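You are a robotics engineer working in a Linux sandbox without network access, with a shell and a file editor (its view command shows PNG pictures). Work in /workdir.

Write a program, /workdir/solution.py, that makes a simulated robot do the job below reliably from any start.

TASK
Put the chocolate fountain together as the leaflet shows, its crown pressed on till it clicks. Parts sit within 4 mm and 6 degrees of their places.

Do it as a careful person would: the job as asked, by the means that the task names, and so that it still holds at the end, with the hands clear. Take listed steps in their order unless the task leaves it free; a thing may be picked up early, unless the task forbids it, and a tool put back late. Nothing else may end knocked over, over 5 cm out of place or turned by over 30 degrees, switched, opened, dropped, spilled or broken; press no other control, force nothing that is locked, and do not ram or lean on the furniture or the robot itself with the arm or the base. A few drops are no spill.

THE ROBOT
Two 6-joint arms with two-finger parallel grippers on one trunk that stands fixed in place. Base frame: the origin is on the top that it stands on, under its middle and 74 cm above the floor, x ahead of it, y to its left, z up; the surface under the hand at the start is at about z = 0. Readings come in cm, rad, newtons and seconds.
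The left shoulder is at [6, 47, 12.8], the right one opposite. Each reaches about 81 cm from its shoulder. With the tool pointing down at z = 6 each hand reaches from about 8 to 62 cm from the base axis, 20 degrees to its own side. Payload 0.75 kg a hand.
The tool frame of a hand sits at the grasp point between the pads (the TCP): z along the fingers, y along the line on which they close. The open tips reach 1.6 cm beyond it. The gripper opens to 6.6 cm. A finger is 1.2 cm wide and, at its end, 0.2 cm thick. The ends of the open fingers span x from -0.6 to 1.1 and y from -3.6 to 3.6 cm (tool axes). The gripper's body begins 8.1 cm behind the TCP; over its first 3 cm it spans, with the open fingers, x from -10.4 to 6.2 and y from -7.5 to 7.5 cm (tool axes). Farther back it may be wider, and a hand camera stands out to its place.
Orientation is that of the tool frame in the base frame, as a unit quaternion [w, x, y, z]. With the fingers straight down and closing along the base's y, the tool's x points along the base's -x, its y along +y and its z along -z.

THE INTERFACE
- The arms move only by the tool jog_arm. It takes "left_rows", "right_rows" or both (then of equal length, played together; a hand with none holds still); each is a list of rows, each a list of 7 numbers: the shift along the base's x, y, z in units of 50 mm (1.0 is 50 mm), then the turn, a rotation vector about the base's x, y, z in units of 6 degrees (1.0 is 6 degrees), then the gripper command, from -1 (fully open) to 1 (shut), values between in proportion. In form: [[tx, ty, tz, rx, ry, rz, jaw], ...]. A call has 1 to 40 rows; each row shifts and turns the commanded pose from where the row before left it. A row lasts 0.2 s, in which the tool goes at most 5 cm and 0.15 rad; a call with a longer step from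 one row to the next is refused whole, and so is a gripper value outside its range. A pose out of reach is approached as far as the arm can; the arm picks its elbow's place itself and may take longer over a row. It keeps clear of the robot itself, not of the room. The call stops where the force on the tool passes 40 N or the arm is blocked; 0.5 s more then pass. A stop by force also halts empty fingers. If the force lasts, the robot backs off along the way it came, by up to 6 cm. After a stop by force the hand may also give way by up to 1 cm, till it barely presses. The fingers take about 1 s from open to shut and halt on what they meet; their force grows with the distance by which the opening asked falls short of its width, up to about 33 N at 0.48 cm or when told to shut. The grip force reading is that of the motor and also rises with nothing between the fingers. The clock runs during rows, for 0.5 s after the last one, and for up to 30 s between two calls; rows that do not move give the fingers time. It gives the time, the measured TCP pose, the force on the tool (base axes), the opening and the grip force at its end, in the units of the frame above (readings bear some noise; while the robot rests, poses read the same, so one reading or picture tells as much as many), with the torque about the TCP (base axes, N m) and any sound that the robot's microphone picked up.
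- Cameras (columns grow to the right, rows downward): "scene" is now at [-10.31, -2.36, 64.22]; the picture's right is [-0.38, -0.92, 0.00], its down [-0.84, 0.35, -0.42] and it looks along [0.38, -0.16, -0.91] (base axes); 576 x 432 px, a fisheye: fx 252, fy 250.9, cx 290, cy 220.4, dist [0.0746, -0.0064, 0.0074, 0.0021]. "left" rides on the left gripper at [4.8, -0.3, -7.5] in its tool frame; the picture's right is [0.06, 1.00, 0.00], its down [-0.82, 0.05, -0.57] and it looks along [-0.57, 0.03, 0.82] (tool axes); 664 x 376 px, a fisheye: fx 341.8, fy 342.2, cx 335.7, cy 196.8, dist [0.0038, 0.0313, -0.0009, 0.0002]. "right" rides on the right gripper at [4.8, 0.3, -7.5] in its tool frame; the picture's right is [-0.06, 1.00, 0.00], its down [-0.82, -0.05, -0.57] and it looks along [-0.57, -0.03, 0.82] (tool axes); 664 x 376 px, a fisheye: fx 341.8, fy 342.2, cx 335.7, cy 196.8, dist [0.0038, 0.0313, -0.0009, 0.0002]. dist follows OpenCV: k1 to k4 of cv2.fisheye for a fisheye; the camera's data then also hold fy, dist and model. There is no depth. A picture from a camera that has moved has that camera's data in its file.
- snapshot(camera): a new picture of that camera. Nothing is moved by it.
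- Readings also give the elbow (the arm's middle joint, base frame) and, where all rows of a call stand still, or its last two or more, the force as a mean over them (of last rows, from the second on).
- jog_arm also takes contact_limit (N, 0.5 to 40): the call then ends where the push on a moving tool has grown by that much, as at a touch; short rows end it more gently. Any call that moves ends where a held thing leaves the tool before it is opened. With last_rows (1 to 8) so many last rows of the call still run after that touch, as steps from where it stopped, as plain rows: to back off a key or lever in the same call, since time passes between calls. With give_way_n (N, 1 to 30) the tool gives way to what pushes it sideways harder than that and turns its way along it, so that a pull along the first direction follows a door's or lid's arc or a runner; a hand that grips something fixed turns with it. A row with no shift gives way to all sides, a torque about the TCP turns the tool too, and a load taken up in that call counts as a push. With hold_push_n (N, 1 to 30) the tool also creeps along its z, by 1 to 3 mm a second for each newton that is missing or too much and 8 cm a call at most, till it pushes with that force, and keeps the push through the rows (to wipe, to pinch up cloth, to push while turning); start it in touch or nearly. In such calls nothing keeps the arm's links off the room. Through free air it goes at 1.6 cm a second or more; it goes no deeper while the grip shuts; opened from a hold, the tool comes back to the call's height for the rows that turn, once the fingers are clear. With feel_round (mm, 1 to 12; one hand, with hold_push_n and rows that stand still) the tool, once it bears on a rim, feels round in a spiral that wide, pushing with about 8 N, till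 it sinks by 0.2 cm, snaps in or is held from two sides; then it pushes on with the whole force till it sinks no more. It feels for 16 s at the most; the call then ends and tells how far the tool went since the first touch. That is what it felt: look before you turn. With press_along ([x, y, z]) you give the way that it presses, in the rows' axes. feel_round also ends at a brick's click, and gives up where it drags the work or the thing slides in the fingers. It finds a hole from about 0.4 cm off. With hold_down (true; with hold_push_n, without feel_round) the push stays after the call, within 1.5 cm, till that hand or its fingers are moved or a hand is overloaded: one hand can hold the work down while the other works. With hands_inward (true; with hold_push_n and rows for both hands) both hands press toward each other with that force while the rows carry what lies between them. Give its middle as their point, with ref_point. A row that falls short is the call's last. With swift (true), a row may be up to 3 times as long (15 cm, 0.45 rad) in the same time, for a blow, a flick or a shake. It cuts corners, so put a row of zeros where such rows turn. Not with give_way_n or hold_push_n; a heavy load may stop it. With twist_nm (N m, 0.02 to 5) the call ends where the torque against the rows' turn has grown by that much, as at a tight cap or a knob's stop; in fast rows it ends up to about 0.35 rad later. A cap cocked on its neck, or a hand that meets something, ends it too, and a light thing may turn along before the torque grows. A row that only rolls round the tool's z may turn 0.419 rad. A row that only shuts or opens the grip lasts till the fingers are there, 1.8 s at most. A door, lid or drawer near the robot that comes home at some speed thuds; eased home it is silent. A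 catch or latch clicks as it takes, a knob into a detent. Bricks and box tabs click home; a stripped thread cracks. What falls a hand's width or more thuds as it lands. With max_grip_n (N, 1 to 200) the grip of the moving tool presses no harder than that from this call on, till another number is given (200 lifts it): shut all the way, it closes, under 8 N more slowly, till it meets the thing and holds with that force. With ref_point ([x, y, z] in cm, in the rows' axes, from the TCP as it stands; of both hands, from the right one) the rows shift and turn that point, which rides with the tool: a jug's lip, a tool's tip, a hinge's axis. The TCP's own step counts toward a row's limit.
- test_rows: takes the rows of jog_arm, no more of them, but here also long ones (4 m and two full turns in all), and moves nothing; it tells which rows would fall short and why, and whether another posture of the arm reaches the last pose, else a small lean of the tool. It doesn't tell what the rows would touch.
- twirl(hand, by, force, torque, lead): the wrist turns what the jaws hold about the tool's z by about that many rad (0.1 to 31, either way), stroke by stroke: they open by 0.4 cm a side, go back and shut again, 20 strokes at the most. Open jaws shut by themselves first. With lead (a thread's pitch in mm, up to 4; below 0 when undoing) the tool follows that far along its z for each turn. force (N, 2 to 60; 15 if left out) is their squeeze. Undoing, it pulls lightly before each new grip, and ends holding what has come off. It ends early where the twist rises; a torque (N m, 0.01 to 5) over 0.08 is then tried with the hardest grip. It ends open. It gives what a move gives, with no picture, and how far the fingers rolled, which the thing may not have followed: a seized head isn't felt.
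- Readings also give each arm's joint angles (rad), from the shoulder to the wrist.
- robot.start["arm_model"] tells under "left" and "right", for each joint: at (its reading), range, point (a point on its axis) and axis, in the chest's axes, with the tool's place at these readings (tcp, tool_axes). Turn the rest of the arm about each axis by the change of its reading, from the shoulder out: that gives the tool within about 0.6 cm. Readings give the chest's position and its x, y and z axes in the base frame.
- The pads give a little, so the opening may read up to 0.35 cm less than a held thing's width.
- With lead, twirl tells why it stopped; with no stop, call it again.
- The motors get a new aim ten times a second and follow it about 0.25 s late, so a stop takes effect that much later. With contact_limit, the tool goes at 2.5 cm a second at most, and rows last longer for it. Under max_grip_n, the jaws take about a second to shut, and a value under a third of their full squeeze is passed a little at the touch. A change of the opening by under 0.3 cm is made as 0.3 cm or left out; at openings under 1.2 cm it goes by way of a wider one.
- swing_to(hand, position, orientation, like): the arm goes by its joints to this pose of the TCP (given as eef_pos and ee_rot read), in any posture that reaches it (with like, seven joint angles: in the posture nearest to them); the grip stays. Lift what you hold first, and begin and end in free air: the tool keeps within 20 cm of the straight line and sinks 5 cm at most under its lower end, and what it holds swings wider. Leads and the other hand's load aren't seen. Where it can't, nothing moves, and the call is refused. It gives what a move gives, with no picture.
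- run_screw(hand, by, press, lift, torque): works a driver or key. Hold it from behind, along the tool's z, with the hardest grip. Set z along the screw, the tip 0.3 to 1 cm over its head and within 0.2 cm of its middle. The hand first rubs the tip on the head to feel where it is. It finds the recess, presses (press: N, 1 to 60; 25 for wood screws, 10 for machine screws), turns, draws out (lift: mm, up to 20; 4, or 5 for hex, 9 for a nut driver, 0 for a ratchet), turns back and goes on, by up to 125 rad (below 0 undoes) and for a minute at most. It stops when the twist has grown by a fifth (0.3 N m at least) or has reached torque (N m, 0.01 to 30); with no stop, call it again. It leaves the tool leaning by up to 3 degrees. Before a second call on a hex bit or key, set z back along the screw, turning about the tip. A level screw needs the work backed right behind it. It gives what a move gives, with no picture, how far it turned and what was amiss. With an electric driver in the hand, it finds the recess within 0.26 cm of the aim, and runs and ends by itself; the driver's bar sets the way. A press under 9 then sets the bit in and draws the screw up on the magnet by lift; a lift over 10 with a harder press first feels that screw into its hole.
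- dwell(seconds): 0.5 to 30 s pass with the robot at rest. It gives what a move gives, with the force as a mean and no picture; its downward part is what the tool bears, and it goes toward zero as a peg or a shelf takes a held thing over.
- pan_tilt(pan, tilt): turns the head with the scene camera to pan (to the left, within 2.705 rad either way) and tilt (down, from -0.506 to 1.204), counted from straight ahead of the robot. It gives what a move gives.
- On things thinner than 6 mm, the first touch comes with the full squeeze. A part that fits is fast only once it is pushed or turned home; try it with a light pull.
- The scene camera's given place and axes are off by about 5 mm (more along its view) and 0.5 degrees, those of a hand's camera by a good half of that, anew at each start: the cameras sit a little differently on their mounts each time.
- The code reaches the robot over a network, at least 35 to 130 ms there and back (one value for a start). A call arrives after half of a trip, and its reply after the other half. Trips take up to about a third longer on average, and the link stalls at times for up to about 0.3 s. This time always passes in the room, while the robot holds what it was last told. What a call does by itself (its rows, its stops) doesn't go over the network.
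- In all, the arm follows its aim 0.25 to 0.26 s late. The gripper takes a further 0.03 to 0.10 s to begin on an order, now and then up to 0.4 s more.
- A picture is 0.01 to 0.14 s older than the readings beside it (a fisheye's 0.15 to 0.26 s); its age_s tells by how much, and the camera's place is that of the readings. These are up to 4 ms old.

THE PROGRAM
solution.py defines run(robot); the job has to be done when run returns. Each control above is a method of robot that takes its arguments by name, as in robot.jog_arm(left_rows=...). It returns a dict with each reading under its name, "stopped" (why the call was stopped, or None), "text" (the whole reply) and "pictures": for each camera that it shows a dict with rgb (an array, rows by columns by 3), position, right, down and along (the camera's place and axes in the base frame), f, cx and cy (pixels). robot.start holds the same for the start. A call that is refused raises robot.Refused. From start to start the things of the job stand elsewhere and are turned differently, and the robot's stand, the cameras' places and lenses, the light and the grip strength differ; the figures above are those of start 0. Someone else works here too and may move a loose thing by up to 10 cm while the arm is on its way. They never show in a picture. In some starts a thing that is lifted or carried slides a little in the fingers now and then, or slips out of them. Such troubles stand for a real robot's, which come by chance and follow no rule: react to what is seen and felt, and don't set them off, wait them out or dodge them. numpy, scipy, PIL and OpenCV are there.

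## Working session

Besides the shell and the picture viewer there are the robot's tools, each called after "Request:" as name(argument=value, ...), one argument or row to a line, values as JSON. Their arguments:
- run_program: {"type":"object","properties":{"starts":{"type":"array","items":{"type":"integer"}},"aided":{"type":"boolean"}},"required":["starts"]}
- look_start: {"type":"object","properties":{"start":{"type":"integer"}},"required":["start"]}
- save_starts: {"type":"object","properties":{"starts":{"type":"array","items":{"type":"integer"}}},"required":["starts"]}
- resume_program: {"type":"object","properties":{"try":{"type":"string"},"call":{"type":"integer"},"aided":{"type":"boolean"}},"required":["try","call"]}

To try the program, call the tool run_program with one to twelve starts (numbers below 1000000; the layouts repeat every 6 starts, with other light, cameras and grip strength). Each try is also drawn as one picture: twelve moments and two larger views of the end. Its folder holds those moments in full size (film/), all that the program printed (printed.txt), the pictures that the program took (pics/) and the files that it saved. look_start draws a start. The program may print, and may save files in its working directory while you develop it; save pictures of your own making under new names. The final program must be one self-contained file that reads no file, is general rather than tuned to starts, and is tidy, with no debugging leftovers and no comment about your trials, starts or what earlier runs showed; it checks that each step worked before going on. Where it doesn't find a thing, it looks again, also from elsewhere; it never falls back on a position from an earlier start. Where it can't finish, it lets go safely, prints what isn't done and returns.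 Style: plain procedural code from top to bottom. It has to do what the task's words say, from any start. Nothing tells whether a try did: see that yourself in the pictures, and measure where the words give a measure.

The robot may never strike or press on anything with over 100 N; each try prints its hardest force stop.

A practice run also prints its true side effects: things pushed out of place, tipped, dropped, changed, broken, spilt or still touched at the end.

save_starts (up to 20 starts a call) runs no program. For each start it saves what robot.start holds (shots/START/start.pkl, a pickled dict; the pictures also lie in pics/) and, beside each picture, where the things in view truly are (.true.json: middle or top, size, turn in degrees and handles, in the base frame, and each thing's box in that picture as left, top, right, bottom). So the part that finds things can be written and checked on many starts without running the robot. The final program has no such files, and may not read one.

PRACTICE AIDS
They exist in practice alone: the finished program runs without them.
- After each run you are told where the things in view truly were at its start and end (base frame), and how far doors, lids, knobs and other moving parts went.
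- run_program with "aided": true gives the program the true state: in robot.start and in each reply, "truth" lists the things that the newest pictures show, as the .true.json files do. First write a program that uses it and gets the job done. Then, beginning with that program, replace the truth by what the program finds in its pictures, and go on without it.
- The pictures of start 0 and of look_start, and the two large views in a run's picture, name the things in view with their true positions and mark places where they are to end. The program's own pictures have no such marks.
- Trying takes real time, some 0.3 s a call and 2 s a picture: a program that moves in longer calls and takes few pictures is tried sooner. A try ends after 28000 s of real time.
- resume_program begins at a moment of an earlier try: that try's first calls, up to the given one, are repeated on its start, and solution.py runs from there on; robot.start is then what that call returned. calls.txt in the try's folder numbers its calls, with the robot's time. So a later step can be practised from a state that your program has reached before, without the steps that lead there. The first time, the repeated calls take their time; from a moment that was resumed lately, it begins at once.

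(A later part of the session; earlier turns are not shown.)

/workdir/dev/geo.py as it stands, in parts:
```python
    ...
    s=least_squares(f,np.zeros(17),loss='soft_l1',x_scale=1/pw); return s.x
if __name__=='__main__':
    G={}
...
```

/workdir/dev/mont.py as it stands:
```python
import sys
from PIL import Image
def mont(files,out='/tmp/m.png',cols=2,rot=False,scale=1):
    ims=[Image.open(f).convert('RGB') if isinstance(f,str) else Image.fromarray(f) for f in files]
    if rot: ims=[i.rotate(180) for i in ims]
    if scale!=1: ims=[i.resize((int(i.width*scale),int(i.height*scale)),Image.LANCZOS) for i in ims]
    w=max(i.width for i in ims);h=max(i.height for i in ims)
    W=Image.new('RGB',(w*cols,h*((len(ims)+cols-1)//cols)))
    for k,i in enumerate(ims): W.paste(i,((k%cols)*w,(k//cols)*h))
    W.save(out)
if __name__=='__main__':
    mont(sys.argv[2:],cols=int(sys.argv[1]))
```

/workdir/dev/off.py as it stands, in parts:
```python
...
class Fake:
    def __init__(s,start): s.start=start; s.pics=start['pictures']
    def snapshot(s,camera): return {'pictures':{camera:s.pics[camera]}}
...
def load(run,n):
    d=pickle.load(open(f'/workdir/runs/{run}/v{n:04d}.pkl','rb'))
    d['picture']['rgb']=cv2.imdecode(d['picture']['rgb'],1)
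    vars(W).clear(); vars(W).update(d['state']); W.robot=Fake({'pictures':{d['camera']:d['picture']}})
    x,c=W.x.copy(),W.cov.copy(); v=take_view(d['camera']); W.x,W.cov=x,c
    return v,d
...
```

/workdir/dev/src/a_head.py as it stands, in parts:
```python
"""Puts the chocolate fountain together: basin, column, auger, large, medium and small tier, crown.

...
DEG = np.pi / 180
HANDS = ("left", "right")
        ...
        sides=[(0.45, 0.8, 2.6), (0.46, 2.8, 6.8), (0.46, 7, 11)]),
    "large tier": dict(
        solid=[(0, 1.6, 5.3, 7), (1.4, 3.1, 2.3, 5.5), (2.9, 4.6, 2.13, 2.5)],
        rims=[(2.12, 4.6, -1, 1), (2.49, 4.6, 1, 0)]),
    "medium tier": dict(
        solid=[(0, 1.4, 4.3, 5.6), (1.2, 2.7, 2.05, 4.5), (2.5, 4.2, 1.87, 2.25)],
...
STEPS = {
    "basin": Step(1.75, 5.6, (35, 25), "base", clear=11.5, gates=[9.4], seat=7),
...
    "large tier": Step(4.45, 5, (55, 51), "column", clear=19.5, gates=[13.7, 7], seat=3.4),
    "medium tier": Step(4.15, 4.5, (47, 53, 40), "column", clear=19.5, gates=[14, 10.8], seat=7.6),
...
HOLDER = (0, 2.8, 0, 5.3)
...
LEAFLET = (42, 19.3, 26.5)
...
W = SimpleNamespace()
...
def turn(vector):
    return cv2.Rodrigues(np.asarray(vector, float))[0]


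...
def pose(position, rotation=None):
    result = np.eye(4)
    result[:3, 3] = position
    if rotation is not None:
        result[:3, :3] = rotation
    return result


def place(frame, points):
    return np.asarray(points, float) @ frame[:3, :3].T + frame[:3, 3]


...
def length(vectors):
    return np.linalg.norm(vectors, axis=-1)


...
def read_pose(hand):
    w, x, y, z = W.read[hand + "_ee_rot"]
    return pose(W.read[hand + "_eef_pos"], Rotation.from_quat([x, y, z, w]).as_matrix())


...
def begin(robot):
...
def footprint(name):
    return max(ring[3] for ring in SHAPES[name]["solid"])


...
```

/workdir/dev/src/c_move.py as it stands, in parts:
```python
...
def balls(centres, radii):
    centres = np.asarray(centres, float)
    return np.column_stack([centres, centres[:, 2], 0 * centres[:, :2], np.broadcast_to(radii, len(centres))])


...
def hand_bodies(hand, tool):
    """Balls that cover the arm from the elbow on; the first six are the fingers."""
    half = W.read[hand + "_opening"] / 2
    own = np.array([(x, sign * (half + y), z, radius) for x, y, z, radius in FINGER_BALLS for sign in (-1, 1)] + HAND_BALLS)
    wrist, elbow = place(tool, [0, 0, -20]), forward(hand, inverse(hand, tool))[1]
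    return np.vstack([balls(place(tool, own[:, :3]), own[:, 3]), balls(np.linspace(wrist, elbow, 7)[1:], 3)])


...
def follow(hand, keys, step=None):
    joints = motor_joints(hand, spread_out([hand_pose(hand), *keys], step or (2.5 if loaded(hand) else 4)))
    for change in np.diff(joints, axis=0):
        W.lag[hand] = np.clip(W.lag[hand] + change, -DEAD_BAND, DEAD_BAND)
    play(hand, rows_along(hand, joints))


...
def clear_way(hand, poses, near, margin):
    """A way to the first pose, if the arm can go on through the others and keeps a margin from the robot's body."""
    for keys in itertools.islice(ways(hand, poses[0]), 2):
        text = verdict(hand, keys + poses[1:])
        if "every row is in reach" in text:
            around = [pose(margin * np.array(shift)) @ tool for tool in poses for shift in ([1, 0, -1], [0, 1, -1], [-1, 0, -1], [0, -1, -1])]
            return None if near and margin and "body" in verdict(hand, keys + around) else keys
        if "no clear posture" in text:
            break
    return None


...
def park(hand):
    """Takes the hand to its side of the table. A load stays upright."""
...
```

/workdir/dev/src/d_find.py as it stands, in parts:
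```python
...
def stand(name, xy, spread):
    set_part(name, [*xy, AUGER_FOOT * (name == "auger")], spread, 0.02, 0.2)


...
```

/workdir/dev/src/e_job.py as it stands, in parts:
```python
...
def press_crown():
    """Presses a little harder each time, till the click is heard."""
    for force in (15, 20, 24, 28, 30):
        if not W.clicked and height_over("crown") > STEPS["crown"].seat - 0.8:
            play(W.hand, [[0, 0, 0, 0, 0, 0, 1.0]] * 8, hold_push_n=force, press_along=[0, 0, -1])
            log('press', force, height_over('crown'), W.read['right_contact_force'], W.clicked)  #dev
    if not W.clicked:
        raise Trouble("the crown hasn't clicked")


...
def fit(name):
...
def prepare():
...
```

```bash
cd /workdir/dev; nproc; cat > mc.py <<'E'
import sys, multiprocessing as mp, traceback, os
os.environ['OMP_NUM_THREADS']='1'; os.environ['OPENBLAS_NUM_THREADS']='1'
exec(open('off.py').read())
START=pickle.load(open('/workdir/shots/0/start.pkl','rb'))
LOG=[]
def log(*a):
    if a[0] in ('go','TROUBLE'): LOG.append(' '.join(str(v) for v in a))
def dev_checkpoint(n): LOG.append('== '+n)
class Refused(Exception): pass
class Kin:
    Refused=Refused
    def __init__(s): s.start=START; s.r={k:v for k,v in START.items() if k!='pictures'}; s.r['stopped']=None; s.r['text']=''
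    def test_rows(s,**k): return {'text':'every row is in reach'}
    def jog_arm(s,left_rows=None,right_rows=None,**k):
        hand='left' if left_rows else 'right'; P=read_pose(hand); s.r=dict(s.r)
        for r in left_rows or right_rows: P=pose(P[:3,3]+5*np.array(r[:3]),turn(np.array(r[3:6])*6*DEG)@P[:3,:3])
        x,y,z,w=Rotation.from_matrix(P[:3,:3]).as_quat(); s.r[hand+'_eef_pos']=P[:3,3]; s.r[hand+'_ee_rot']=[w,x,y,z]
        s.r[hand+'_opening']=max(3.3*(1-r[6]),STEPS[CUR[0]].width*(r[6]>-1)); s.r['text']='heard: snap' if 'hold_push_n' in k else ''
        return s.r
CUR=['basin']
def look(camera,*first,fingers=False): return [*first,'base','base']
def take_view(c): return SimpleNamespace(camera=c)
def update(v,first=(),**k): return list(first)
def against(a,b): return a
def search(names): pass
def descend(hand,goal,point,*a,**k): follow(hand,[goal]); return True
_fit=fit
RANGES={'base':(13,22,-1,5),'basin':(2,11,20,28),'column':(18,37,10,23),'auger':(23,36,16,32),'large tier':(17,27,-36,-26),'medium tier':(-2,12,-20,-11),'small tier':(0,10,-34,-24),'crown':(8,28,-20,-12)}
def layout(rng,moved):
    while True:
        P={n:np.array([rng.uniform(*r[:2]),rng.uniform(*r[2:])]) for n,r in RANGES.items()}
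        if moved:
            n=rng.choice([n for n in STEPS if n!='auger']); a=rng.uniform(0,7); P[n]=P[n]+rng.uniform(3,10)*np.array([np.cos(a),np.sin(a)])
        R={n:5 if n=='auger' else footprint(n) for n in P}
        if all(length(P[a]-P[b])>R[a]+R[b]+(1 if moved else 2) for a,b in itertools.combinations(P,2)) and all(length(P[n])>R[n]+5.5 and length(np.abs(P[n])-[6,47])>R[n]+9 and P[n][0]>-3 for n in P): return P
def one(seed):
    rng=np.random.default_rng(seed); P=layout(rng,seed%2); LOG.clear()
    import io
    with contextlib.redirect_stdout(io.StringIO()):
        begin(Kin()); err=None
        for n,p in P.items(): stand(n,p,0.1)
        W.furniture['holder']=np.array([[*P['auger'],*HOLDER,0]])
        lf=pose([rng.uniform(44,52),rng.uniform(-29,-16),0],turn([0,0,rng.uniform(-18,5)*DEG])); w,d,h=LEAFLET
        face=np.array([[s*d/2*(u/h-1),a,u] for s in (1,-1) for a in np.linspace(-w/2,w/2,15) for u in np.linspace(.5,h,10)]); W.furniture['leaflet']=balls(place(lf,face),1.2)
        try:
            prepare()
            for n in STEPS: CUR[0]=n; dev_checkpoint(n); fit(n)
            for h in HANDS: park(h)
        except Trouble as t: err=str(t)
        except Exception: err=traceback.format_exc()
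    return seed,err,P,list(LOG)
if __name__=='__main__':
    a,b=map(int,sys.argv[1:3]); cv2.setNumThreads(1)
    R=mp.Pool().map(one,range(a,b),1); pickle.dump(R,open('/tmp/mc.pkl','wb'))
    for seed,err,P,L in R:
        T=[l for l in L if 'TROUBLE' in l]
        if err or T:
            cur=[l for l in L[:L.index(T[0])] if l.startswith('==')][-1][3:] if T else None
            print(seed,'FAIL' if err else 'ok',err,'|',cur,P.get(cur),T[:1],len(T))
    print(sum(bool(r[1]) for r in R),'of',len(R))
E
time python3 mc.py 0 60
```

```text
2
2 FAIL the basin could not be fitted | basin [ 2.89 23.6 ] ['TROUBLE the left hand finds no clear way'] 5
4 FAIL the medium tier could not be fitted | medium tier [ -0.81 -11.54] ['TROUBLE the right hand finds no clear way'] 5
7 FAIL the basin could not be fitted | basin [ 3.39 22.14] ['TROUBLE the left hand finds no clear way'] 5
11 FAIL the large tier could not be fitted | large tier [ 30.63 -35.13] ['TROUBLE the right hand finds no clear way'] 5
14 FAIL the basin could not be fitted | basin [ 4.83 23.97] ['TROUBLE the left hand finds no clear way'] 5
25 FAIL the basin could not be fitted | basin [ 4.97 27.18] ['TROUBLE the left hand finds no clear way'] 5
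26 FAIL the basin could not be fitted | basin [ 8.08 27.04] ['TROUBLE the left hand finds no clear way'] 5
28 FAIL the medium tier could not be fitted | medium tier [ -1.03 -12.92] ['TROUBLE the right hand finds no clear way'] 5
29 FAIL the basin could not be fitted | basin [-1.63 22.79] ['TROUBLE the left hand finds no clear way'] 5
31 FAIL the medium tier could not be fitted | medium tier [ -1.73 -13.51] ['TROUBLE the right hand finds no clear way'] 5
32 FAIL the basin could not be fitted | basin [ 7.97 24.29] ['TROUBLE the left hand finds no clear way'] 5
33 FAIL the basin could not be fitted | basin [ 6.6  20.27] ['TROUBLE the left hand finds no clear way'] 5
34 FAIL the basin could not be fitted | basin [ 4.18 25.21] ['TROUBLE the left hand finds no clear way'] 5
35 FAIL the basin could not be fitted | basin [ 4.59 22.55] ['TROUBLE the left hand finds no clear way'] 5
45 FAIL the basin could not be fitted | basin [ 3.08 25.62] ['TROUBLE the left hand finds no clear way'] 5
49 FAIL the basin could not be fitted | basin [-2.47 15.78] ['TROUBLE the left hand finds no clear way'] 5
53 FAIL the basin could not be fitted | basin [ 4.98 27.46] ['TROUBLE the left hand finds no clear way'] 5
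54 FAIL the basin could not be fitted | basin [ 6.61 22.52] ['TROUBLE the left hand finds no clear way'] 5
55 FAIL the basin could not be fitted | basin [ 7.73 25.55] ['TROUBLE the left hand finds no clear way'] 5
19 of 60
real	3m31.995s
user	6m55.306s
sys	0m0.108s
```

```bash
cd /workdir/dev; wc -l src/*.py; cat src/a_head.py; cat mc.py
```

```text
  299 src/a_head.py
  249 src/b_see.py
  248 src/c_move.py
  174 src/d_find.py
  298 src/e_job.py
   68 src/z_dev.py
 1336 total
"""Puts the chocolate fountain together: basin, column, auger, large, medium and small tier, crown.

The parts are round, so their rims are fitted to the edges in the pictures. One Kalman filter holds
the poses of the parts together with the errors of the joints and of the cameras' mounts. All moves
are planned in true coordinates and turned into the motors' coordinates with that filter.
Lengths are in cm, poses are 4 x 4 matrices, and a part's origin is the middle of its underside.
"""
import contextlib
import itertools
import re
import time
from collections import namedtuple
from types import SimpleNamespace

import cv2
import numpy as np
from scipy.linalg import block_diag
from scipy.ndimage import map_coordinates
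from scipy.spatial.transform import Rotation

DEG = np.pi / 180
HANDS = ("left", "right")
Step = namedtuple("Step", "grip width leans onto clear gates seat")

# solid: rings (bottom, top, inner radius, outer radius) that make up the part.
# rims: circles (radius, height, +1 if brighter inside and -1 if darker, 1 if it always shows well).
# sides: cylinders (radius, bottom, top) that make its outline from the side.
SHAPES = {
    "base": dict(
        solid=[(0, 0.8, 0, 7.9), (0.8, 4, 0, 7.2), (4, 7, 0, 6.6), (7, 9.4, 0.75, 1.2)],
        rims=[(6.6, 7, 1, 1), (1.2, 9.4, -1, 0), (1.2, 7, -1, 0), (0.75, 9.4, -1, 1), (0.55, 9.2, 1, 1)]),
    "basin": dict(
        solid=[(0, 0.5, 1.24, 7), (0.4, 2.3, 2.5, 2.8), (0.3, 2.1, 6.8, 8.5), (1.9, 3.4, 8.3, 9.6)],
        rims=[(9.62, 3.4, 1, 1), (1.24, 0.4, -1, 1), (2.54, 2.4, -1, 0), (2.39, 0.4, 1, 0)]),
    "column": dict(
        solid=[(0, 6.1, 1.3, 2.35), (6.1, 9.9, 1.3, 2.1), (9.9, 13.3, 1.3, 1.85), (13.3, 16.5, 1.28, 1.58), (16.5, 16.65, 1.3, 1.55)],
        rims=[(1.57, 16.6, 1, 1), (1.31, 16.5, -1, 1), (1.84, 13.3, 1, 0), (2.08, 9.9, 1, 0), (2.34, 6.1, 1, 0)],
        sides=[(2.35, 0.8, 5.6), (2.1, 6.8, 9.5)]),
    "auger": dict(
        solid=[(0, 3.2, 0, 0.45), (3.2, 14.8, 0, 1.2), (14.8, 18.4, 0, 0.45)],
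        rims=[(0.48, 18.4, 1, 1)],
        sides=[(0.45, 0.8, 2.6), (0.46, 2.8, 6.8), (0.46, 7, 11)]),
    "large tier": dict(
        solid=[(0, 1.6, 5.3, 7), (1.4, 3.1, 2.3, 5.5), (2.9, 4.6, 2.13, 2.5)],
        rims=[(2.12, 4.6, -1, 1), (2.49, 4.6, 1, 0)]),
    "medium tier": dict(
        solid=[(0, 1.4, 4.3, 5.6), (1.2, 2.7, 2.05, 4.5), (2.5, 4.2, 1.87, 2.25)],
        rims=[(1.88, 4.2, -1, 1), (2.26, 4.2, 1, 0)]),
    "small tier": dict(
        solid=[(0, 1.2, 3.3, 4.3), (1, 2.3, 1.8, 3.5), (2.1, 3.8, 1.62, 2)],
        rims=[(1.62, 3.8, -1, 1), (2.01, 3.8, 1, 0)]),
    "crown": dict(
        solid=[(0, 1.2, 1.6, 2), (1.05, 1.45, 1.27, 2.45), (1.3, 2.7, 2.3, 2.6)],
        rims=[(2.6, 2.73, 1, 1), (1.285, 1.43, -1, 1), (2.28, 2.73, -1, 0)]),
}
SEARCH_ORDER = ("base", "basin", "large tier", "medium tier", "small tier", "column", "crown", "auger")
LEAST_SCORE = {"column": 0.45, "crown": 0.45, "basin": 0.5, "auger": 0.75}

# In the leaflet's order. grip: height on the part at which it is taken, width: its width there,
# leans: how the hand may lean, best first. The rest are heights of the part's origin over that of the
# part it goes onto: clear: above everything, gates: where it enters a close fit, seat: home.
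STEPS = {
    "basin": Step(1.75, 5.6, (35, 25), "base", clear=11.5, gates=[9.4], seat=7),
    "column": Step(14.8, 3.16, (58, 50, 66), "basin", clear=4.7, gates=[2.4], seat=0.4),
    "auger": Step(17, 0.9, (55, 47, 63), "column", clear=19, gates=[16.6, 13.6], seat=-0.4),
    "large tier": Step(4.45, 5, (55, 51), "column", clear=19.5, gates=[13.7, 7], seat=3.4),
    "medium tier": Step(4.15, 4.5, (47, 53, 40), "column", clear=19.5, gates=[14, 10.8], seat=7.6),
    "small tier": Step(3.65, 4, (45, 50, 38), "column", clear=19.5, gates=[14.5], seat=11.4),
    "crown": Step(1.85, 5.2, (35, 42, 27), "column", clear=19, gates=[16.6], seat=15.5),
}
# Where a part is aimed beside the middle (ahead, to the left), try after try, when it catches.
NUDGES = 0.2 * np.array([(0, 0, 0), (0, 0, 0), (0, 1, 0), (0, -1, 0), (-1, 0, 0), (1, 0, 0)])
HOLDER = (0, 2.8, 0, 5.3)
AUGER_FOOT = 0.6
LEAFLET = (42, 19.3, 26.5)

# Outline of a finger as its hand's camera sees it, in the tool frame; y counts from its inner face.
FINGER = np.array([[-2.255, 0.488, -4.678], [-0.13, -0.079, 1.478], [0.796, 0.003, 1.696], [1.763, 2.008, -3.057]])
FULL_OPENING = 6.6
# Balls (x, y, z, radius) that cover a finger and the rest of the gripper, in the tool frame.
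FINGER_BALLS = [(0.3, 0, 1, 0.6), (0, 0.6, -2, 1.6), (0, 1.2, -5, 2.8)]
HAND_BALLS = [(0, y, -8.8, 2.3) for y in (-6, -3, 0, 3, 6)] + [(0, 0, z, 3.4) for z in (-12, -16, -20)] + [
    (-8.7, -1, -11.8, 2.5), (-8.7, 1, -11.8, 2.5), (-6, 0, -12.8, 2.2), (5, -1, -8.6, 1.2), (5, 1, -8.6, 1.2)]
# The mast's foot and pole and the arms' feet, as bodies (see below).
ROBOT_BODIES = np.array([(0, 0, 0, 10, 0, 4.5, 0), (6, 47, 0, 14, 0, 5, 0), (6, -47, 0, 14, 0, 5, 0)]
                        + [((10 - z) / 5, 0, z, z + 10, 0, 2.8, 0) for z in range(10, 60, 10)])
GRIP_POINT = np.array([0.25, 0, 0.6])
PARK = np.array([24, 50, 33])
# The first joint counts toward the robot's middle.
JOINT_LOW = np.array([-1.2, -1.7, 0.45, -2.9, 0.25, -3.0])
JOINT_HIGH = np.array([1.3, 1.17, 2.95, 2.9, 2.15, 3.0])
DEAD_BAND = np.array([0.28, 0.45, 0.35, 0.12, 0.05, 0.2]) * DEG
TRIAL_SHIFTS = np.array(list(itertools.product(np.linspace(-1, 1, 31) ** 3 * 0.4 + np.linspace(-0.4, 0.4, 31), repeat=3)))
JOINT_PLAY = np.array([0.2, 0.12, 0.12, 0.15, 0.15, 0.15]) * DEG


class Trouble(Exception):
    """A step that did not work."""


W = SimpleNamespace()


# ---------------------------------------------------------------- geometry

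def turn(vector):
    return cv2.Rodrigues(np.asarray(vector, float))[0]


def turn_vector(matrix):
    return Rotation.from_matrix(matrix).as_rotvec()


def pose(position, rotation=None):
    result = np.eye(4)
    result[:3, 3] = position
    if rotation is not None:
        result[:3, :3] = rotation
    return result


def place(frame, points):
    return np.asarray(points, float) @ frame[:3, :3].T + frame[:3, 3]


def raised(frame, by):
    return pose([0, 0, by]) @ frame


def length(vectors):
    return np.linalg.norm(vectors, axis=-1)


def attitude(heading, lean):
    """The fingers lean by `lean` degrees from straight down toward `heading`, the camera above them."""
    return turn([0, 0, heading * DEG]) @ turn([0, -lean * DEG, 0]) @ np.diag([1.0, -1, -1])


def angle_between(one, another):
    return length(turn_vector(one[:3, :3] @ another[:3, :3].T)) / DEG


def heading_of(frame):
    return np.arctan2(frame[0, 1], -frame[1, 1]) / DEG % 360


def side(hand):
    return 1 if hand == "left" else -1


def other(hand):
    return HANDS[hand == "left"]


def shoulder(hand):
    return np.array([6, 47 * side(hand), 12.8])


def forward(hand, q):
    """The tool's pose and the elbow's place for six joint angles."""
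    upper = turn([0, 0, q[0]]) @ turn([0, q[1], 0])
    fore = upper @ turn([0, q[2], 0])
    tool = fore @ turn([0, 0, q[3]]) @ turn([0, q[4], 0]) @ turn([0, 0, q[5]])
    elbow = shoulder(hand) + upper @ [6, 0, 30]
    return pose(elbow + 30 * fore[:, 2] + 20 * tool[:, 2], tool), elbow


def inverse(hand, tool):
    """Joint angles, elbow up, for a pose of the tool; beyond its reach the arm is stretched."""
    wrist = tool[:3, 3] - 20 * tool[:3, 2] - shoulder(hand)
    reach, upper, crook = length(wrist), np.hypot(6, 30), np.arctan2(6, 30)
    q0 = np.arctan2(wrist[1], wrist[0])
    q1 = (np.arctan2(length(wrist[:2]), wrist[2]) - crook
          - np.arccos(np.clip((upper ** 2 + reach ** 2 - 900) / (2 * upper * reach), -1, 1)))
    q2 = np.pi + crook - np.arccos(np.clip((upper ** 2 + 900 - reach ** 2) / (60 * upper), -1, 1))
    rest = (turn([0, 0, q0]) @ turn([0, q1 + q2, 0])).T @ tool[:3, :3]
    return np.array([q0, q1, q2, np.arctan2(rest[1, 2], rest[0, 2]),
                     np.arccos(np.clip(rest[2, 2], -1, 1)), np.arctan2(rest[2, 1], -rest[2, 0])])


# ---------------------------------------------------------------- the filter's state

def read_pose(hand):
    w, x, y, z = W.read[hand + "_ee_rot"]
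    return pose(W.read[hand + "_eef_pos"], Rotation.from_quat([x, y, z, w]).as_matrix())


def given_pose(picture):
    u, _, vt = np.linalg.svd(np.array([picture["right"], picture["down"], picture["along"]], float).T)
    return pose(picture["position"], u @ vt)


def note(reply):
    W.read = reply
    W.clicked |= bool(re.search("heard:.*(snap|click)", reply.get("text", "")))
    W.joints = {hand: inverse(hand, read_pose(hand)) for hand in HANDS}
    return reply


def begin(robot):
    W.robot, W.clicked = robot, False
    note(robot.start)
    spreads = {"scene": [0.6 * DEG] * 3 + [0.6] * 3}
    for hand in HANDS:
        spreads[hand] = [0.3 * DEG] * 3 + [0.3] * 3
        spreads[hand, "offset"] = np.array([2.5, 1.5, 1.5, 4, 3, 3]) * DEG
        spreads[hand, "play"] = JOINT_PLAY
    for name in SHAPES:
        spreads[name] = np.ones(5)
    ends = np.cumsum([len(spread) for spread in spreads.values()])
    W.at = {key: np.arange(end - len(spreads[key]), end) for key, end in zip(spreads, ends)}
    W.x = np.zeros(ends[-1])
    W.cov = np.diag(np.concatenate(list(spreads.values())) ** 2)
    W.mount = {hand: np.linalg.inv(read_pose(hand)) @ given_pose(robot.start["pictures"][hand]) for hand in HANDS}
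    W.seen_joints = dict(W.joints)
    W.jaw = {hand: -1.0 for hand in HANDS}
    W.lag = {hand: np.zeros(6) for hand in HANDS}
    W.known, W.built, W.held, W.furniture, W.tried = set(), [], {}, {}, []


def loaded(hand):
    return any(holder == hand for holder, _ in W.held.values())


def joint_error(hand, x):
    return x[W.at[hand, "offset"]] + x[W.at[hand, "play"]]


def hand_pose(hand, x=None):
    return forward(hand, W.joints[hand] + joint_error(hand, W.x if x is None else x))[0]


def camera_pose(view, x):
    error = x[W.at[view.camera]]
    nominal = given_pose(view.picture) if view.camera == "scene" else hand_pose(view.camera, x) @ W.mount[view.camera]
    return nominal @ pose(error[3:], turn(error[:3]))


def part_pose(name, x=None):
    """A held part's state counts from where it was gripped, with y along the fingers' closing line,
    and a fitted part's state from its place on the base."""
    state = (W.x if x is None else x)[W.at[name]]
    own = pose(state[:3], turn([state[3], state[4], 0]))
    if name in W.held:
        hand, frame = W.held[name]
        return hand_pose(hand, x) @ frame @ own @ pose([0, 0, -STEPS[name].grip])
    if name in W.built[1:]:
        return part_pose("base", x) @ raised(own, home(name))
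    return own


def home(name):
    """The height of a part's place."""
    return STEPS[name].seat + home(STEPS[name].onto) if name in STEPS else 0


def spot(name):
    return part_pose(name)[:3, 3]


def footprint(name):
    return max(ring[3] for ring in SHAPES[name]["solid"])


def tilt_of(name):
    return np.arccos(min(1, part_pose(name)[2, 2])) / DEG


def set_part(name, position, across, up, tilt, axis=(0, 0, 1)):
    """Starts a part's estimate anew, with these spreads (cm, cm, degrees)."""
    at = W.at[name]
    W.x[at] = [*position, -np.arcsin(axis[1]), np.arcsin(axis[0])]
    W.cov[at, :] = W.cov[:, at] = 0
    W.cov[at, at] = np.array([across, across, up, tilt * DEG, tilt * DEG]) ** 2
    W.known.add(name)


def loosen(name, across, up, tilt):
    at = W.at[name]
    W.cov[at, at] += np.array([across, across, up, tilt * DEG, tilt * DEG]) ** 2


def loosen_load(name, amount):
    """A held part slides and swivels mostly in the plane of the pads."""
    W.cov[W.at[name], W.at[name]] += (amount * np.array([0.1, 0.03, 0.15, 0.3 * DEG, 1.5 * DEG])) ** 2


def age_play():
    """The play in the joints is known the less, the farther they have moved since the last picture."""
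    for hand in HANDS:
        keep = 0.95 * np.exp(-np.abs(W.joints[hand] - W.seen_joints[hand]).sum() / 0.6)
        at = W.at[hand, "play"]
        W.x[at] *= keep
        W.cov[at, :] *= keep
        W.cov[:, at] *= keep
        W.cov[at, at] += (1 - keep ** 2) * JOINT_PLAY ** 2
    W.seen_joints = dict(W.joints)


import sys, multiprocessing as mp, traceback, os
os.environ['OMP_NUM_THREADS']='1'; os.environ['OPENBLAS_NUM_THREADS']='1'
exec(open('off.py').read())
START=pickle.load(open('/workdir/shots/0/start.pkl','rb'))
LOG=[]
def log(*a):
    if a[0] in ('go','TROUBLE'): LOG.append(' '.join(str(v) for v in a))
def dev_checkpoint(n): LOG.append('== '+n)
class Refused(Exception): pass
class Kin:
    Refused=Refused
    def __init__(s): s.start=START; s.r={k:v for k,v in START.items() if k!='pictures'}; s.r['stopped']=None; s.r['text']=''
    def test_rows(s,**k): return {'text':'every row is in reach'}
    def jog_arm(s,left_rows=None,right_rows=None,**k):
        hand='left' if left_rows else 'right'; P=read_pose(hand); s.r=dict(s.r)
        for r in left_rows or right_rows: P=pose(P[:3,3]+5*np.array(r[:3]),turn(np.array(r[3:6])*6*DEG)@P[:3,:3])
        x,y,z,w=Rotation.from_matrix(P[:3,:3]).as_quat(); s.r[hand+'_eef_pos']=P[:3,3]; s.r[hand+'_ee_rot']=[w,x,y,z]
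        s.r[hand+'_opening']=max(3.3*(1-r[6]),STEPS[CUR[0]].width*(r[6]>-1)); s.r['text']='heard: snap' if 'hold_push_n' in k else ''
        return s.r
CUR=['basin']
def look(camera,*first,fingers=False): return [*first,'base','base']
def take_view(c): return SimpleNamespace(camera=c)
def update(v,first=(),**k): return list(first)
def against(a,b): return a
def search(names): pass
def descend(hand,goal,point,*a,**k): follow(hand,[goal]); return True
_fit=fit
RANGES={'base':(13,22,-1,5),'basin':(2,11,20,28),'column':(18,37,10,23),'auger':(23,36,16,32),'large tier':(17,27,-36,-26),'medium tier':(-2,12,-20,-11),'small tier':(0,10,-34,-24),'crown':(8,28,-20,-12)}
def layout(rng,moved):
    while True:
        P={n:np.array([rng.uniform(*r[:2]),rng.uniform(*r[2:])]) for n,r in RANGES.items()}
        if moved:
            n=rng.choice([n for n in STEPS if n!='auger']); a=rng.uniform(0,7); P[n]=P[n]+rng.uniform(3,10)*np.array([np.cos(a),np.sin(a)])
        R={n:5 if n=='auger' else footprint(n) for n in P}
        if all(length(P[a]-P[b])>R[a]+R[b]+(1 if moved else 2) for a,b in itertools.combinations(P,2)) and all(length(P[n])>R[n]+5.5 and length(np.abs(P[n])-[6,47])>R[n]+9 and P[n][0]>-3 for n in P): return P
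def one(seed):
    rng=np.random.default_rng(seed); P=layout(rng,seed%2); LOG.clear()
    import io
    with contextlib.redirect_stdout(io.StringIO()):
        begin(Kin()); err=None
        for n,p in P.items(): stand(n,p,0.1)
        W.furniture['holder']=np.array([[*P['auger'],*HOLDER,0]])
        lf=pose([rng.uniform(44,52),rng.uniform(-29,-16),0],turn([0,0,rng.uniform(-18,5)*DEG])); w,d,h=LEAFLET
        face=np.array([[s*d/2*(u/h-1),a,u] for s in (1,-1) for a in np.linspace(-w/2,w/2,15) for u in np.linspace(.5,h,10)]); W.furniture['leaflet']=balls(place(lf,face),1.2)
        try:
            prepare()
            for n in STEPS: CUR[0]=n; dev_checkpoint(n); fit(n)
            for h in HANDS: park(h)
        except Trouble as t: err=str(t)
        except Exception: err=traceback.format_exc()
    return seed,err,P,list(LOG)
if __name__=='__main__':
    a,b=map(int,sys.argv[1:3]); cv2.setNumThreads(1)
    R=mp.Pool().map(one,range(a,b),1); pickle.dump(R,open('/tmp/mc.pkl','wb'))
    for seed,err,P,L in R:
        T=[l for l in L if 'TROUBLE' in l]
        if err or T:
            cur=[l for l in L[:L.index(T[0])] if l.startswith('==')][-1][3:] if T else None
            print(seed,'FAIL' if err else 'ok',err,'|',cur,P.get(cur),T[:1],len(T))
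    print(sum(bool(r[1]) for r in R),'of',len(R))
```

```bash
cd /workdir/dev; cat src/c_move.py
```

```text
# ---------------------------------------------------------------- room to move
# A body is an upright ring (x, y, bottom, top, inner radius, outer radius) with a padding all round.

def balls(centres, radii):
    centres = np.asarray(centres, float)
    return np.column_stack([centres, centres[:, 2], 0 * centres[:, :2], np.broadcast_to(radii, len(centres))])


def part_bodies(name, frame):
    rings = np.array(SHAPES[name]["solid"], float)
    middles = place(frame, rings[:, :2].mean(axis=1)[:, None] * [0, 0, 1])
    return np.column_stack([middles[:, :2], frame[2, 3] + rings[:, :2], rings[:, 2:], np.zeros(len(rings))])


def hand_bodies(hand, tool):
    """Balls that cover the arm from the elbow on; the first six are the fingers."""
    half = W.read[hand + "_opening"] / 2
    own = np.array([(x, sign * (half + y), z, radius) for x, y, z, radius in FINGER_BALLS for sign in (-1, 1)] + HAND_BALLS)
    wrist, elbow = place(tool, [0, 0, -20]), forward(hand, inverse(hand, tool))[1]
    return np.vstack([balls(place(tool, own[:, :3]), own[:, 3]), balls(np.linspace(wrist, elbow, 7)[1:], 3)])


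def obstacles(hand, names):
    bodies = [hand_bodies(other(hand), hand_pose(other(hand))), ROBOT_BODIES, *W.furniture.values()]
    return np.vstack(bodies + [part_bodies(name, part_pose(name)) for name in names])


def gap(moving, fixed):
    apart = length(moving[:, None, :2] - fixed[:, :2])
    across = np.maximum(apart - fixed[:, 5], fixed[:, 4] - apart) - moving[:, None, 5]
    upward = np.maximum(moving[:, None, 2] - fixed[:, 3], fixed[:, 2] - moving[:, None, 3])
    return (np.hypot(across.clip(0), upward.clip(0)) - moving[:, None, 6] - fixed[:, 6]).min(initial=99)


def room(hand, tools, near=()):
    """The free space round the arm and its load at each pose. Fingers and load may touch the parts in `near`."""
    standing = W.known - {name for name, (holder, _) in W.held.items() if holder == hand}
    everything, far = obstacles(hand, standing), obstacles(hand, standing - set(near))
    loads = {name: np.linalg.inv(hand_pose(hand)) @ part_pose(name) for name in W.known - standing}
    result = []
    for tool in tools:
        bodies = hand_bodies(hand, tool)
        front = np.vstack([bodies[:6]] + [part_bodies(name, tool @ frame) * [1, 1, 1, 1, 0, 1, 1] for name, frame in loads.items()])
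        lowest = bodies[6:] if near else np.vstack([front, bodies])
        result.append(min(gap(front, far), gap(bodies[6:], everything), (lowest[:, 2] - lowest[:, 6]).min()))
    return np.array(result)


def slack(hand, tool):
    """How far the joints are from their limits, in rad."""
    q = inverse(hand, tool) - joint_error(hand, W.x)
    q[0] *= -side(hand)
    return min((q - JOINT_LOW).min(), (JOINT_HIGH - q).min())


def spread_out(keys, step):
    """Poses along the straight lines through the keys. Each key comes twice, so that the arm catches up."""
    poses = [keys[0]]
    for start, end in zip(keys, keys[1:]):
        shift, spin = end[:3, 3] - start[:3, 3], turn_vector(end[:3, :3] @ start[:3, :3].T)
        count = int(np.ceil(max(length(shift), 30 * length(spin)) / step - 1e-6))
        poses += [pose(start[:3, 3] + shift * k / count, turn(spin * k / count) @ start[:3, :3]) for k in range(1, count + 1)]
        poses += [end] * (count > 0)
    return poses


def ways(hand, goal):
    """Yields key poses of clear ways to the goal: up, across (perhaps by a stop on the way) and down."""
    start = hand_pose(hand)
    least = min(0, slack(hand, start) - 0.02)
    halfway = turn(turn_vector(goal[:3, :3] @ start[:3, :3].T) / 2) @ start[:3, :3]
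    middle = (start[:2, 3] + goal[:2, 3]) / 2
    stops = [[], [(start[:2, 3], goal[:3, :3])], [(goal[:2, 3], start[:3, :3])]]
    stops += [[(middle + shift, halfway)] for shift in ([8, 0], [-8, 0], [0, 10 * side(hand)], [12, 12 * side(hand)])]
    heights = np.arange(max(start[2, 3], goal[2, 3]), 50, 4)
    routes = [[start, goal]] + [
        [start, raised(start, min(rise, height - start[2, 3]))]
        + [pose([*xy, height], rotation) for xy, rotation in [*stop, (goal[:2, 3], goal[:3, :3])]] + [goal]
        for rise in (50, 5, 0) for height in heights for stop in stops]
    tight = []
    for keys in routes:
        poses = spread_out(keys, 2.5)
        if all(slack(hand, tool) > least for tool in poses):
            space = room(hand, poses)
            ends = [space[k].clip(0) + 0.3 * length(np.array(poses)[:, :3, 3] - poses[k][:3, 3]) for k in (0, -1)]
            spare = (space - np.minimum(2 if loaded(hand) else 3, np.minimum(*ends))).min()
            if spare > -0.05:
                yield keys
            elif spare > -2 and space.min() > min(0.3, space[0] - 0.05):
                tight.append((-spare, len(tight), keys))
    yield from (keys for *_, keys in sorted(tight))


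# ---------------------------------------------------------------- moving

def motor_joints(hand, tools):
    return np.array([inverse(hand, tool) - joint_error(hand, W.x) for tool in tools])


def rows_along(hand, joints):
    poses = [forward(hand, q)[0] for q in joints]
    return [[*((end[:3, 3] - start[:3, 3]) / 5).tolist(),
             *(turn_vector(end[:3, :3] @ start[:3, :3].T) / (6 * DEG)).tolist(), W.jaw[hand]]
            for start, end in zip(poses, poses[1:])]


def play(hand, rows, **options):
    for first in range(0, len(rows), 40):
        reply = note(W.robot.jog_arm(**{hand + "_rows": rows[first:first + 40]}, **options))
        if reply["stopped"]:
            raise Trouble(f"the {hand} arm was stopped: {reply['stopped']}")


def follow(hand, keys, step=None):
    joints = motor_joints(hand, spread_out([hand_pose(hand), *keys], step or (2.5 if loaded(hand) else 4)))
    for change in np.diff(joints, axis=0):
        W.lag[hand] = np.clip(W.lag[hand] + change, -DEAD_BAND, DEAD_BAND)
    play(hand, rows_along(hand, joints))


def shift_by(hand, shift, step=None):
    follow(hand, [pose(shift) @ hand_pose(hand)], step)


def set_jaw(hand, jaw):
    W.jaw[hand] = float(jaw)
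    play(hand, [[0, 0, 0, 0, 0, 0, W.jaw[hand]]] * 2)


def verdict(hand, keys):
    try:
        return W.robot.test_rows(**{hand + "_rows": rows_along(hand, motor_joints(hand, keys))})["text"]
    except W.robot.Refused:
        return ""


def clear_way(hand, poses, near, margin):
    """A way to the first pose, if the arm can go on through the others and keeps a margin from the robot's body."""
    for keys in itertools.islice(ways(hand, poses[0]), 2):
        text = verdict(hand, keys + poses[1:])
        if "every row is in reach" in text:
            around = [pose(margin * np.array(shift)) @ tool for tool in poses for shift in ([1, 0, -1], [0, 1, -1], [-1, 0, -1], [0, -1, -1])]
            return None if near and margin and "body" in verdict(hand, keys + around) else keys
        if "no clear posture" in text:
            break
    return None


def go_best(hand, options, near=()):
    """Of the options (cost, poses), goes to the first pose of the best one whose poses are all clear and in reach."""
    rated = []
    for cost, poses in options:
        spare = min(slack(hand, tool) for tool in poses)
        space = room(hand, spread_out(poses, 3), near).min() if spare > 0 else 0
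        if space > 0.2:
            rated.append((cost - min(space, 3) - 5 * min(spare, 0.3), len(rated), poses))
    for margin in (1.2, 0):
        failed = []
        for *_, poses in sorted(rated):
            if len(failed) < 20 and all(angle_between(poses[0], tool) > 10 * margin for tool in failed):
                keys = clear_way(hand, poses, near, margin)
                if keys:
                    log('go', hand, poses[0][:3, 3], 'heading %.0f lean %.0f' % (heading_of(poses[0]), np.degrees(np.arccos(-poses[0][2, 2]))), 'room %.1f slack %.2f' % (room(hand, poses, near).min(), min(slack(hand, p) for p in poses)), 'keys', len(keys), 'top %.0f' % max(k[2, 3] for k in keys), 'way room %.1f' % room(hand, spread_out(keys, 2)).min(), 'margin', margin, 'failed', len(failed))  #dev
                    follow(hand, keys[1:])
                    return poses
                failed.append(poses[0])
    raise Trouble(f"the {hand} hand finds no clear way")


def park(hand):
    """Takes the hand to its side of the table. A load stays upright."""
    now, aside = hand_pose(hand), PARK * [1, side(hand), 1]
    if loaded(hand):
        rotations = [turn([0, 0, (heading - heading_of(now)) * DEG]) @ now[:3, :3] for heading in range(120, 241, 20)]
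    else:
        rotations = [attitude(180, lean) for lean in (0, 20)]
    if length(now[:2, 3] - aside[:2]) > 5:
        shifts = np.array(list(itertools.product((0, -8, 8), (0, -10 * side(hand)), (0, -8, 8))))
        go_best(hand, [(length(shift) / 2 + angle_between(rotation, attitude(180, 0)) / 30, [pose(aside + shift, rotation)])
                       for shift in shifts for rotation in rotations])


def view_from(hand, point, distance, lean, heading):
    """Points the hand's camera at a point, as nearly from this distance and in this attitude as there is room for."""
    options = []
    for farther, leaning, turned in itertools.product((0, 5, 10), (0, -10, 10, 20), range(-60, 61, 15)):
        rotation = attitude(heading + turned, lean + leaning)
        camera = pose([0, 0, 0], rotation) @ W.mount[hand]
        tool = pose(point - place(camera, [0, 0, distance + farther]), rotation)
        options.append((farther / 4 + abs(leaning) / 8 + abs(turned) / 20, [tool]))
    go_best(hand, options)


def miss(hand, goal, point):
    """How far a point of the tool is from its goal, and the turn that is missing."""
    now = hand_pose(hand)
    return place(goal, point) - place(now, point), turn_vector(goal[:3, :3] @ now[:3, :3].T)


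def steer(hand, point, shift):
    """Shifts a point of the tool finely.

    The arm takes turns only in coarse steps, so its aim is just shifted. A joint stands still while its aim
    crosses its dead band; the shift is the one that moves the point best for all that."""
    q, lag = W.joints[hand], W.lag[hand]
    true = q + joint_error(hand, W.x)
    per_shift = np.array([inverse(hand, pose(way) @ read_pose(hand)) - q for way in 1e-4 * np.eye(3)]) / 1e-4
    levers = np.array([place(forward(hand, true + way)[0] - hand_pose(hand), point) for way in 1e-4 * np.eye(6)]) / 1e-4
    aims = shift + TRIAL_SHIFTS
    changes = aims @ per_shift
    moves = (lag + changes - np.clip(lag + changes, -DEAD_BAND, DEAD_BAND)) @ levers
    best = np.argmin(length((moves - shift) * [1, 1, 0.4]) ** 2 + 0.005 * length(TRIAL_SHIFTS) ** 2)
    count = 1 + int(length(aims[best]) / 0.8)
    play(hand, [[*(aims[best] / 5 / count).tolist(), 0, 0, 0, W.jaw[hand]]] * count)
    W.lag[hand] = np.clip(lag + changes[best] - (W.joints[hand] - q), -DEAD_BAND, DEAD_BAND)


def descend(hand, goal, point, stride, within=9.0, upright=True, depth=9.0):
    """Goes down to the goal in steps, steering a point of the tool to within a distance of the line above it.

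    With `upright` the tool's turn is put right too. Steering ends where the point has sunk `depth` below the goal.
    Gives False, with the pressure taken off, if something is in the way."""
    owed, free = 0, W.read[hand + "_contact_force"][2] + 5
    for count in range(90):
        shift, spin = miss(hand, goal, point)
        log('   down', shift, np.degrees(spin), 'owed %.2f' % owed, 'F', W.read[hand + '_contact_force'])  #dev
        if W.read[hand + "_contact_force"][2] > free + 8 or owed > 1:
            break
        if upright and count < 4 and length(spin) > 0.9 * DEG:
            now = hand_pose(hand)
            rotation = turn(0.8 * spin) @ now[:3, :3]
            follow(hand, [pose(place(now, point) + shift * [0.8, 0.8, 0.1] - rotation @ point, rotation)], 1.5)
            continue
        drop = np.clip(-0.8 * shift[2], 0.15, stride if owed < 0.4 else 0.25)
        if shift[2] > -0.1:
            if length(shift[:2]) < within or shift[2] > depth:
                return True
            drop, within = -0.5 * shift[2] * (abs(shift[2] - 0.12) > 0.12), 1.15 * within
        elif owed < 0.4 and length(shift[:2]) > 0.5 - 0.1 * shift[2]:
            drop = 0.1
        steer(hand, point, np.array([*(0.7 * (owed < 0.4) * shift[:2]), -drop]))
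        moved = miss(hand, goal, point)[0][2] - shift[2]
        owed = max(0, owed + drop - moved)
        if moved > 0.6 * drop:
            owed, free = 0.5 * owed, (free + W.read[hand + "_contact_force"][2]) / 2
    steer(hand, point, np.array([0, 0, 0.5 * owed]))
    return False
```

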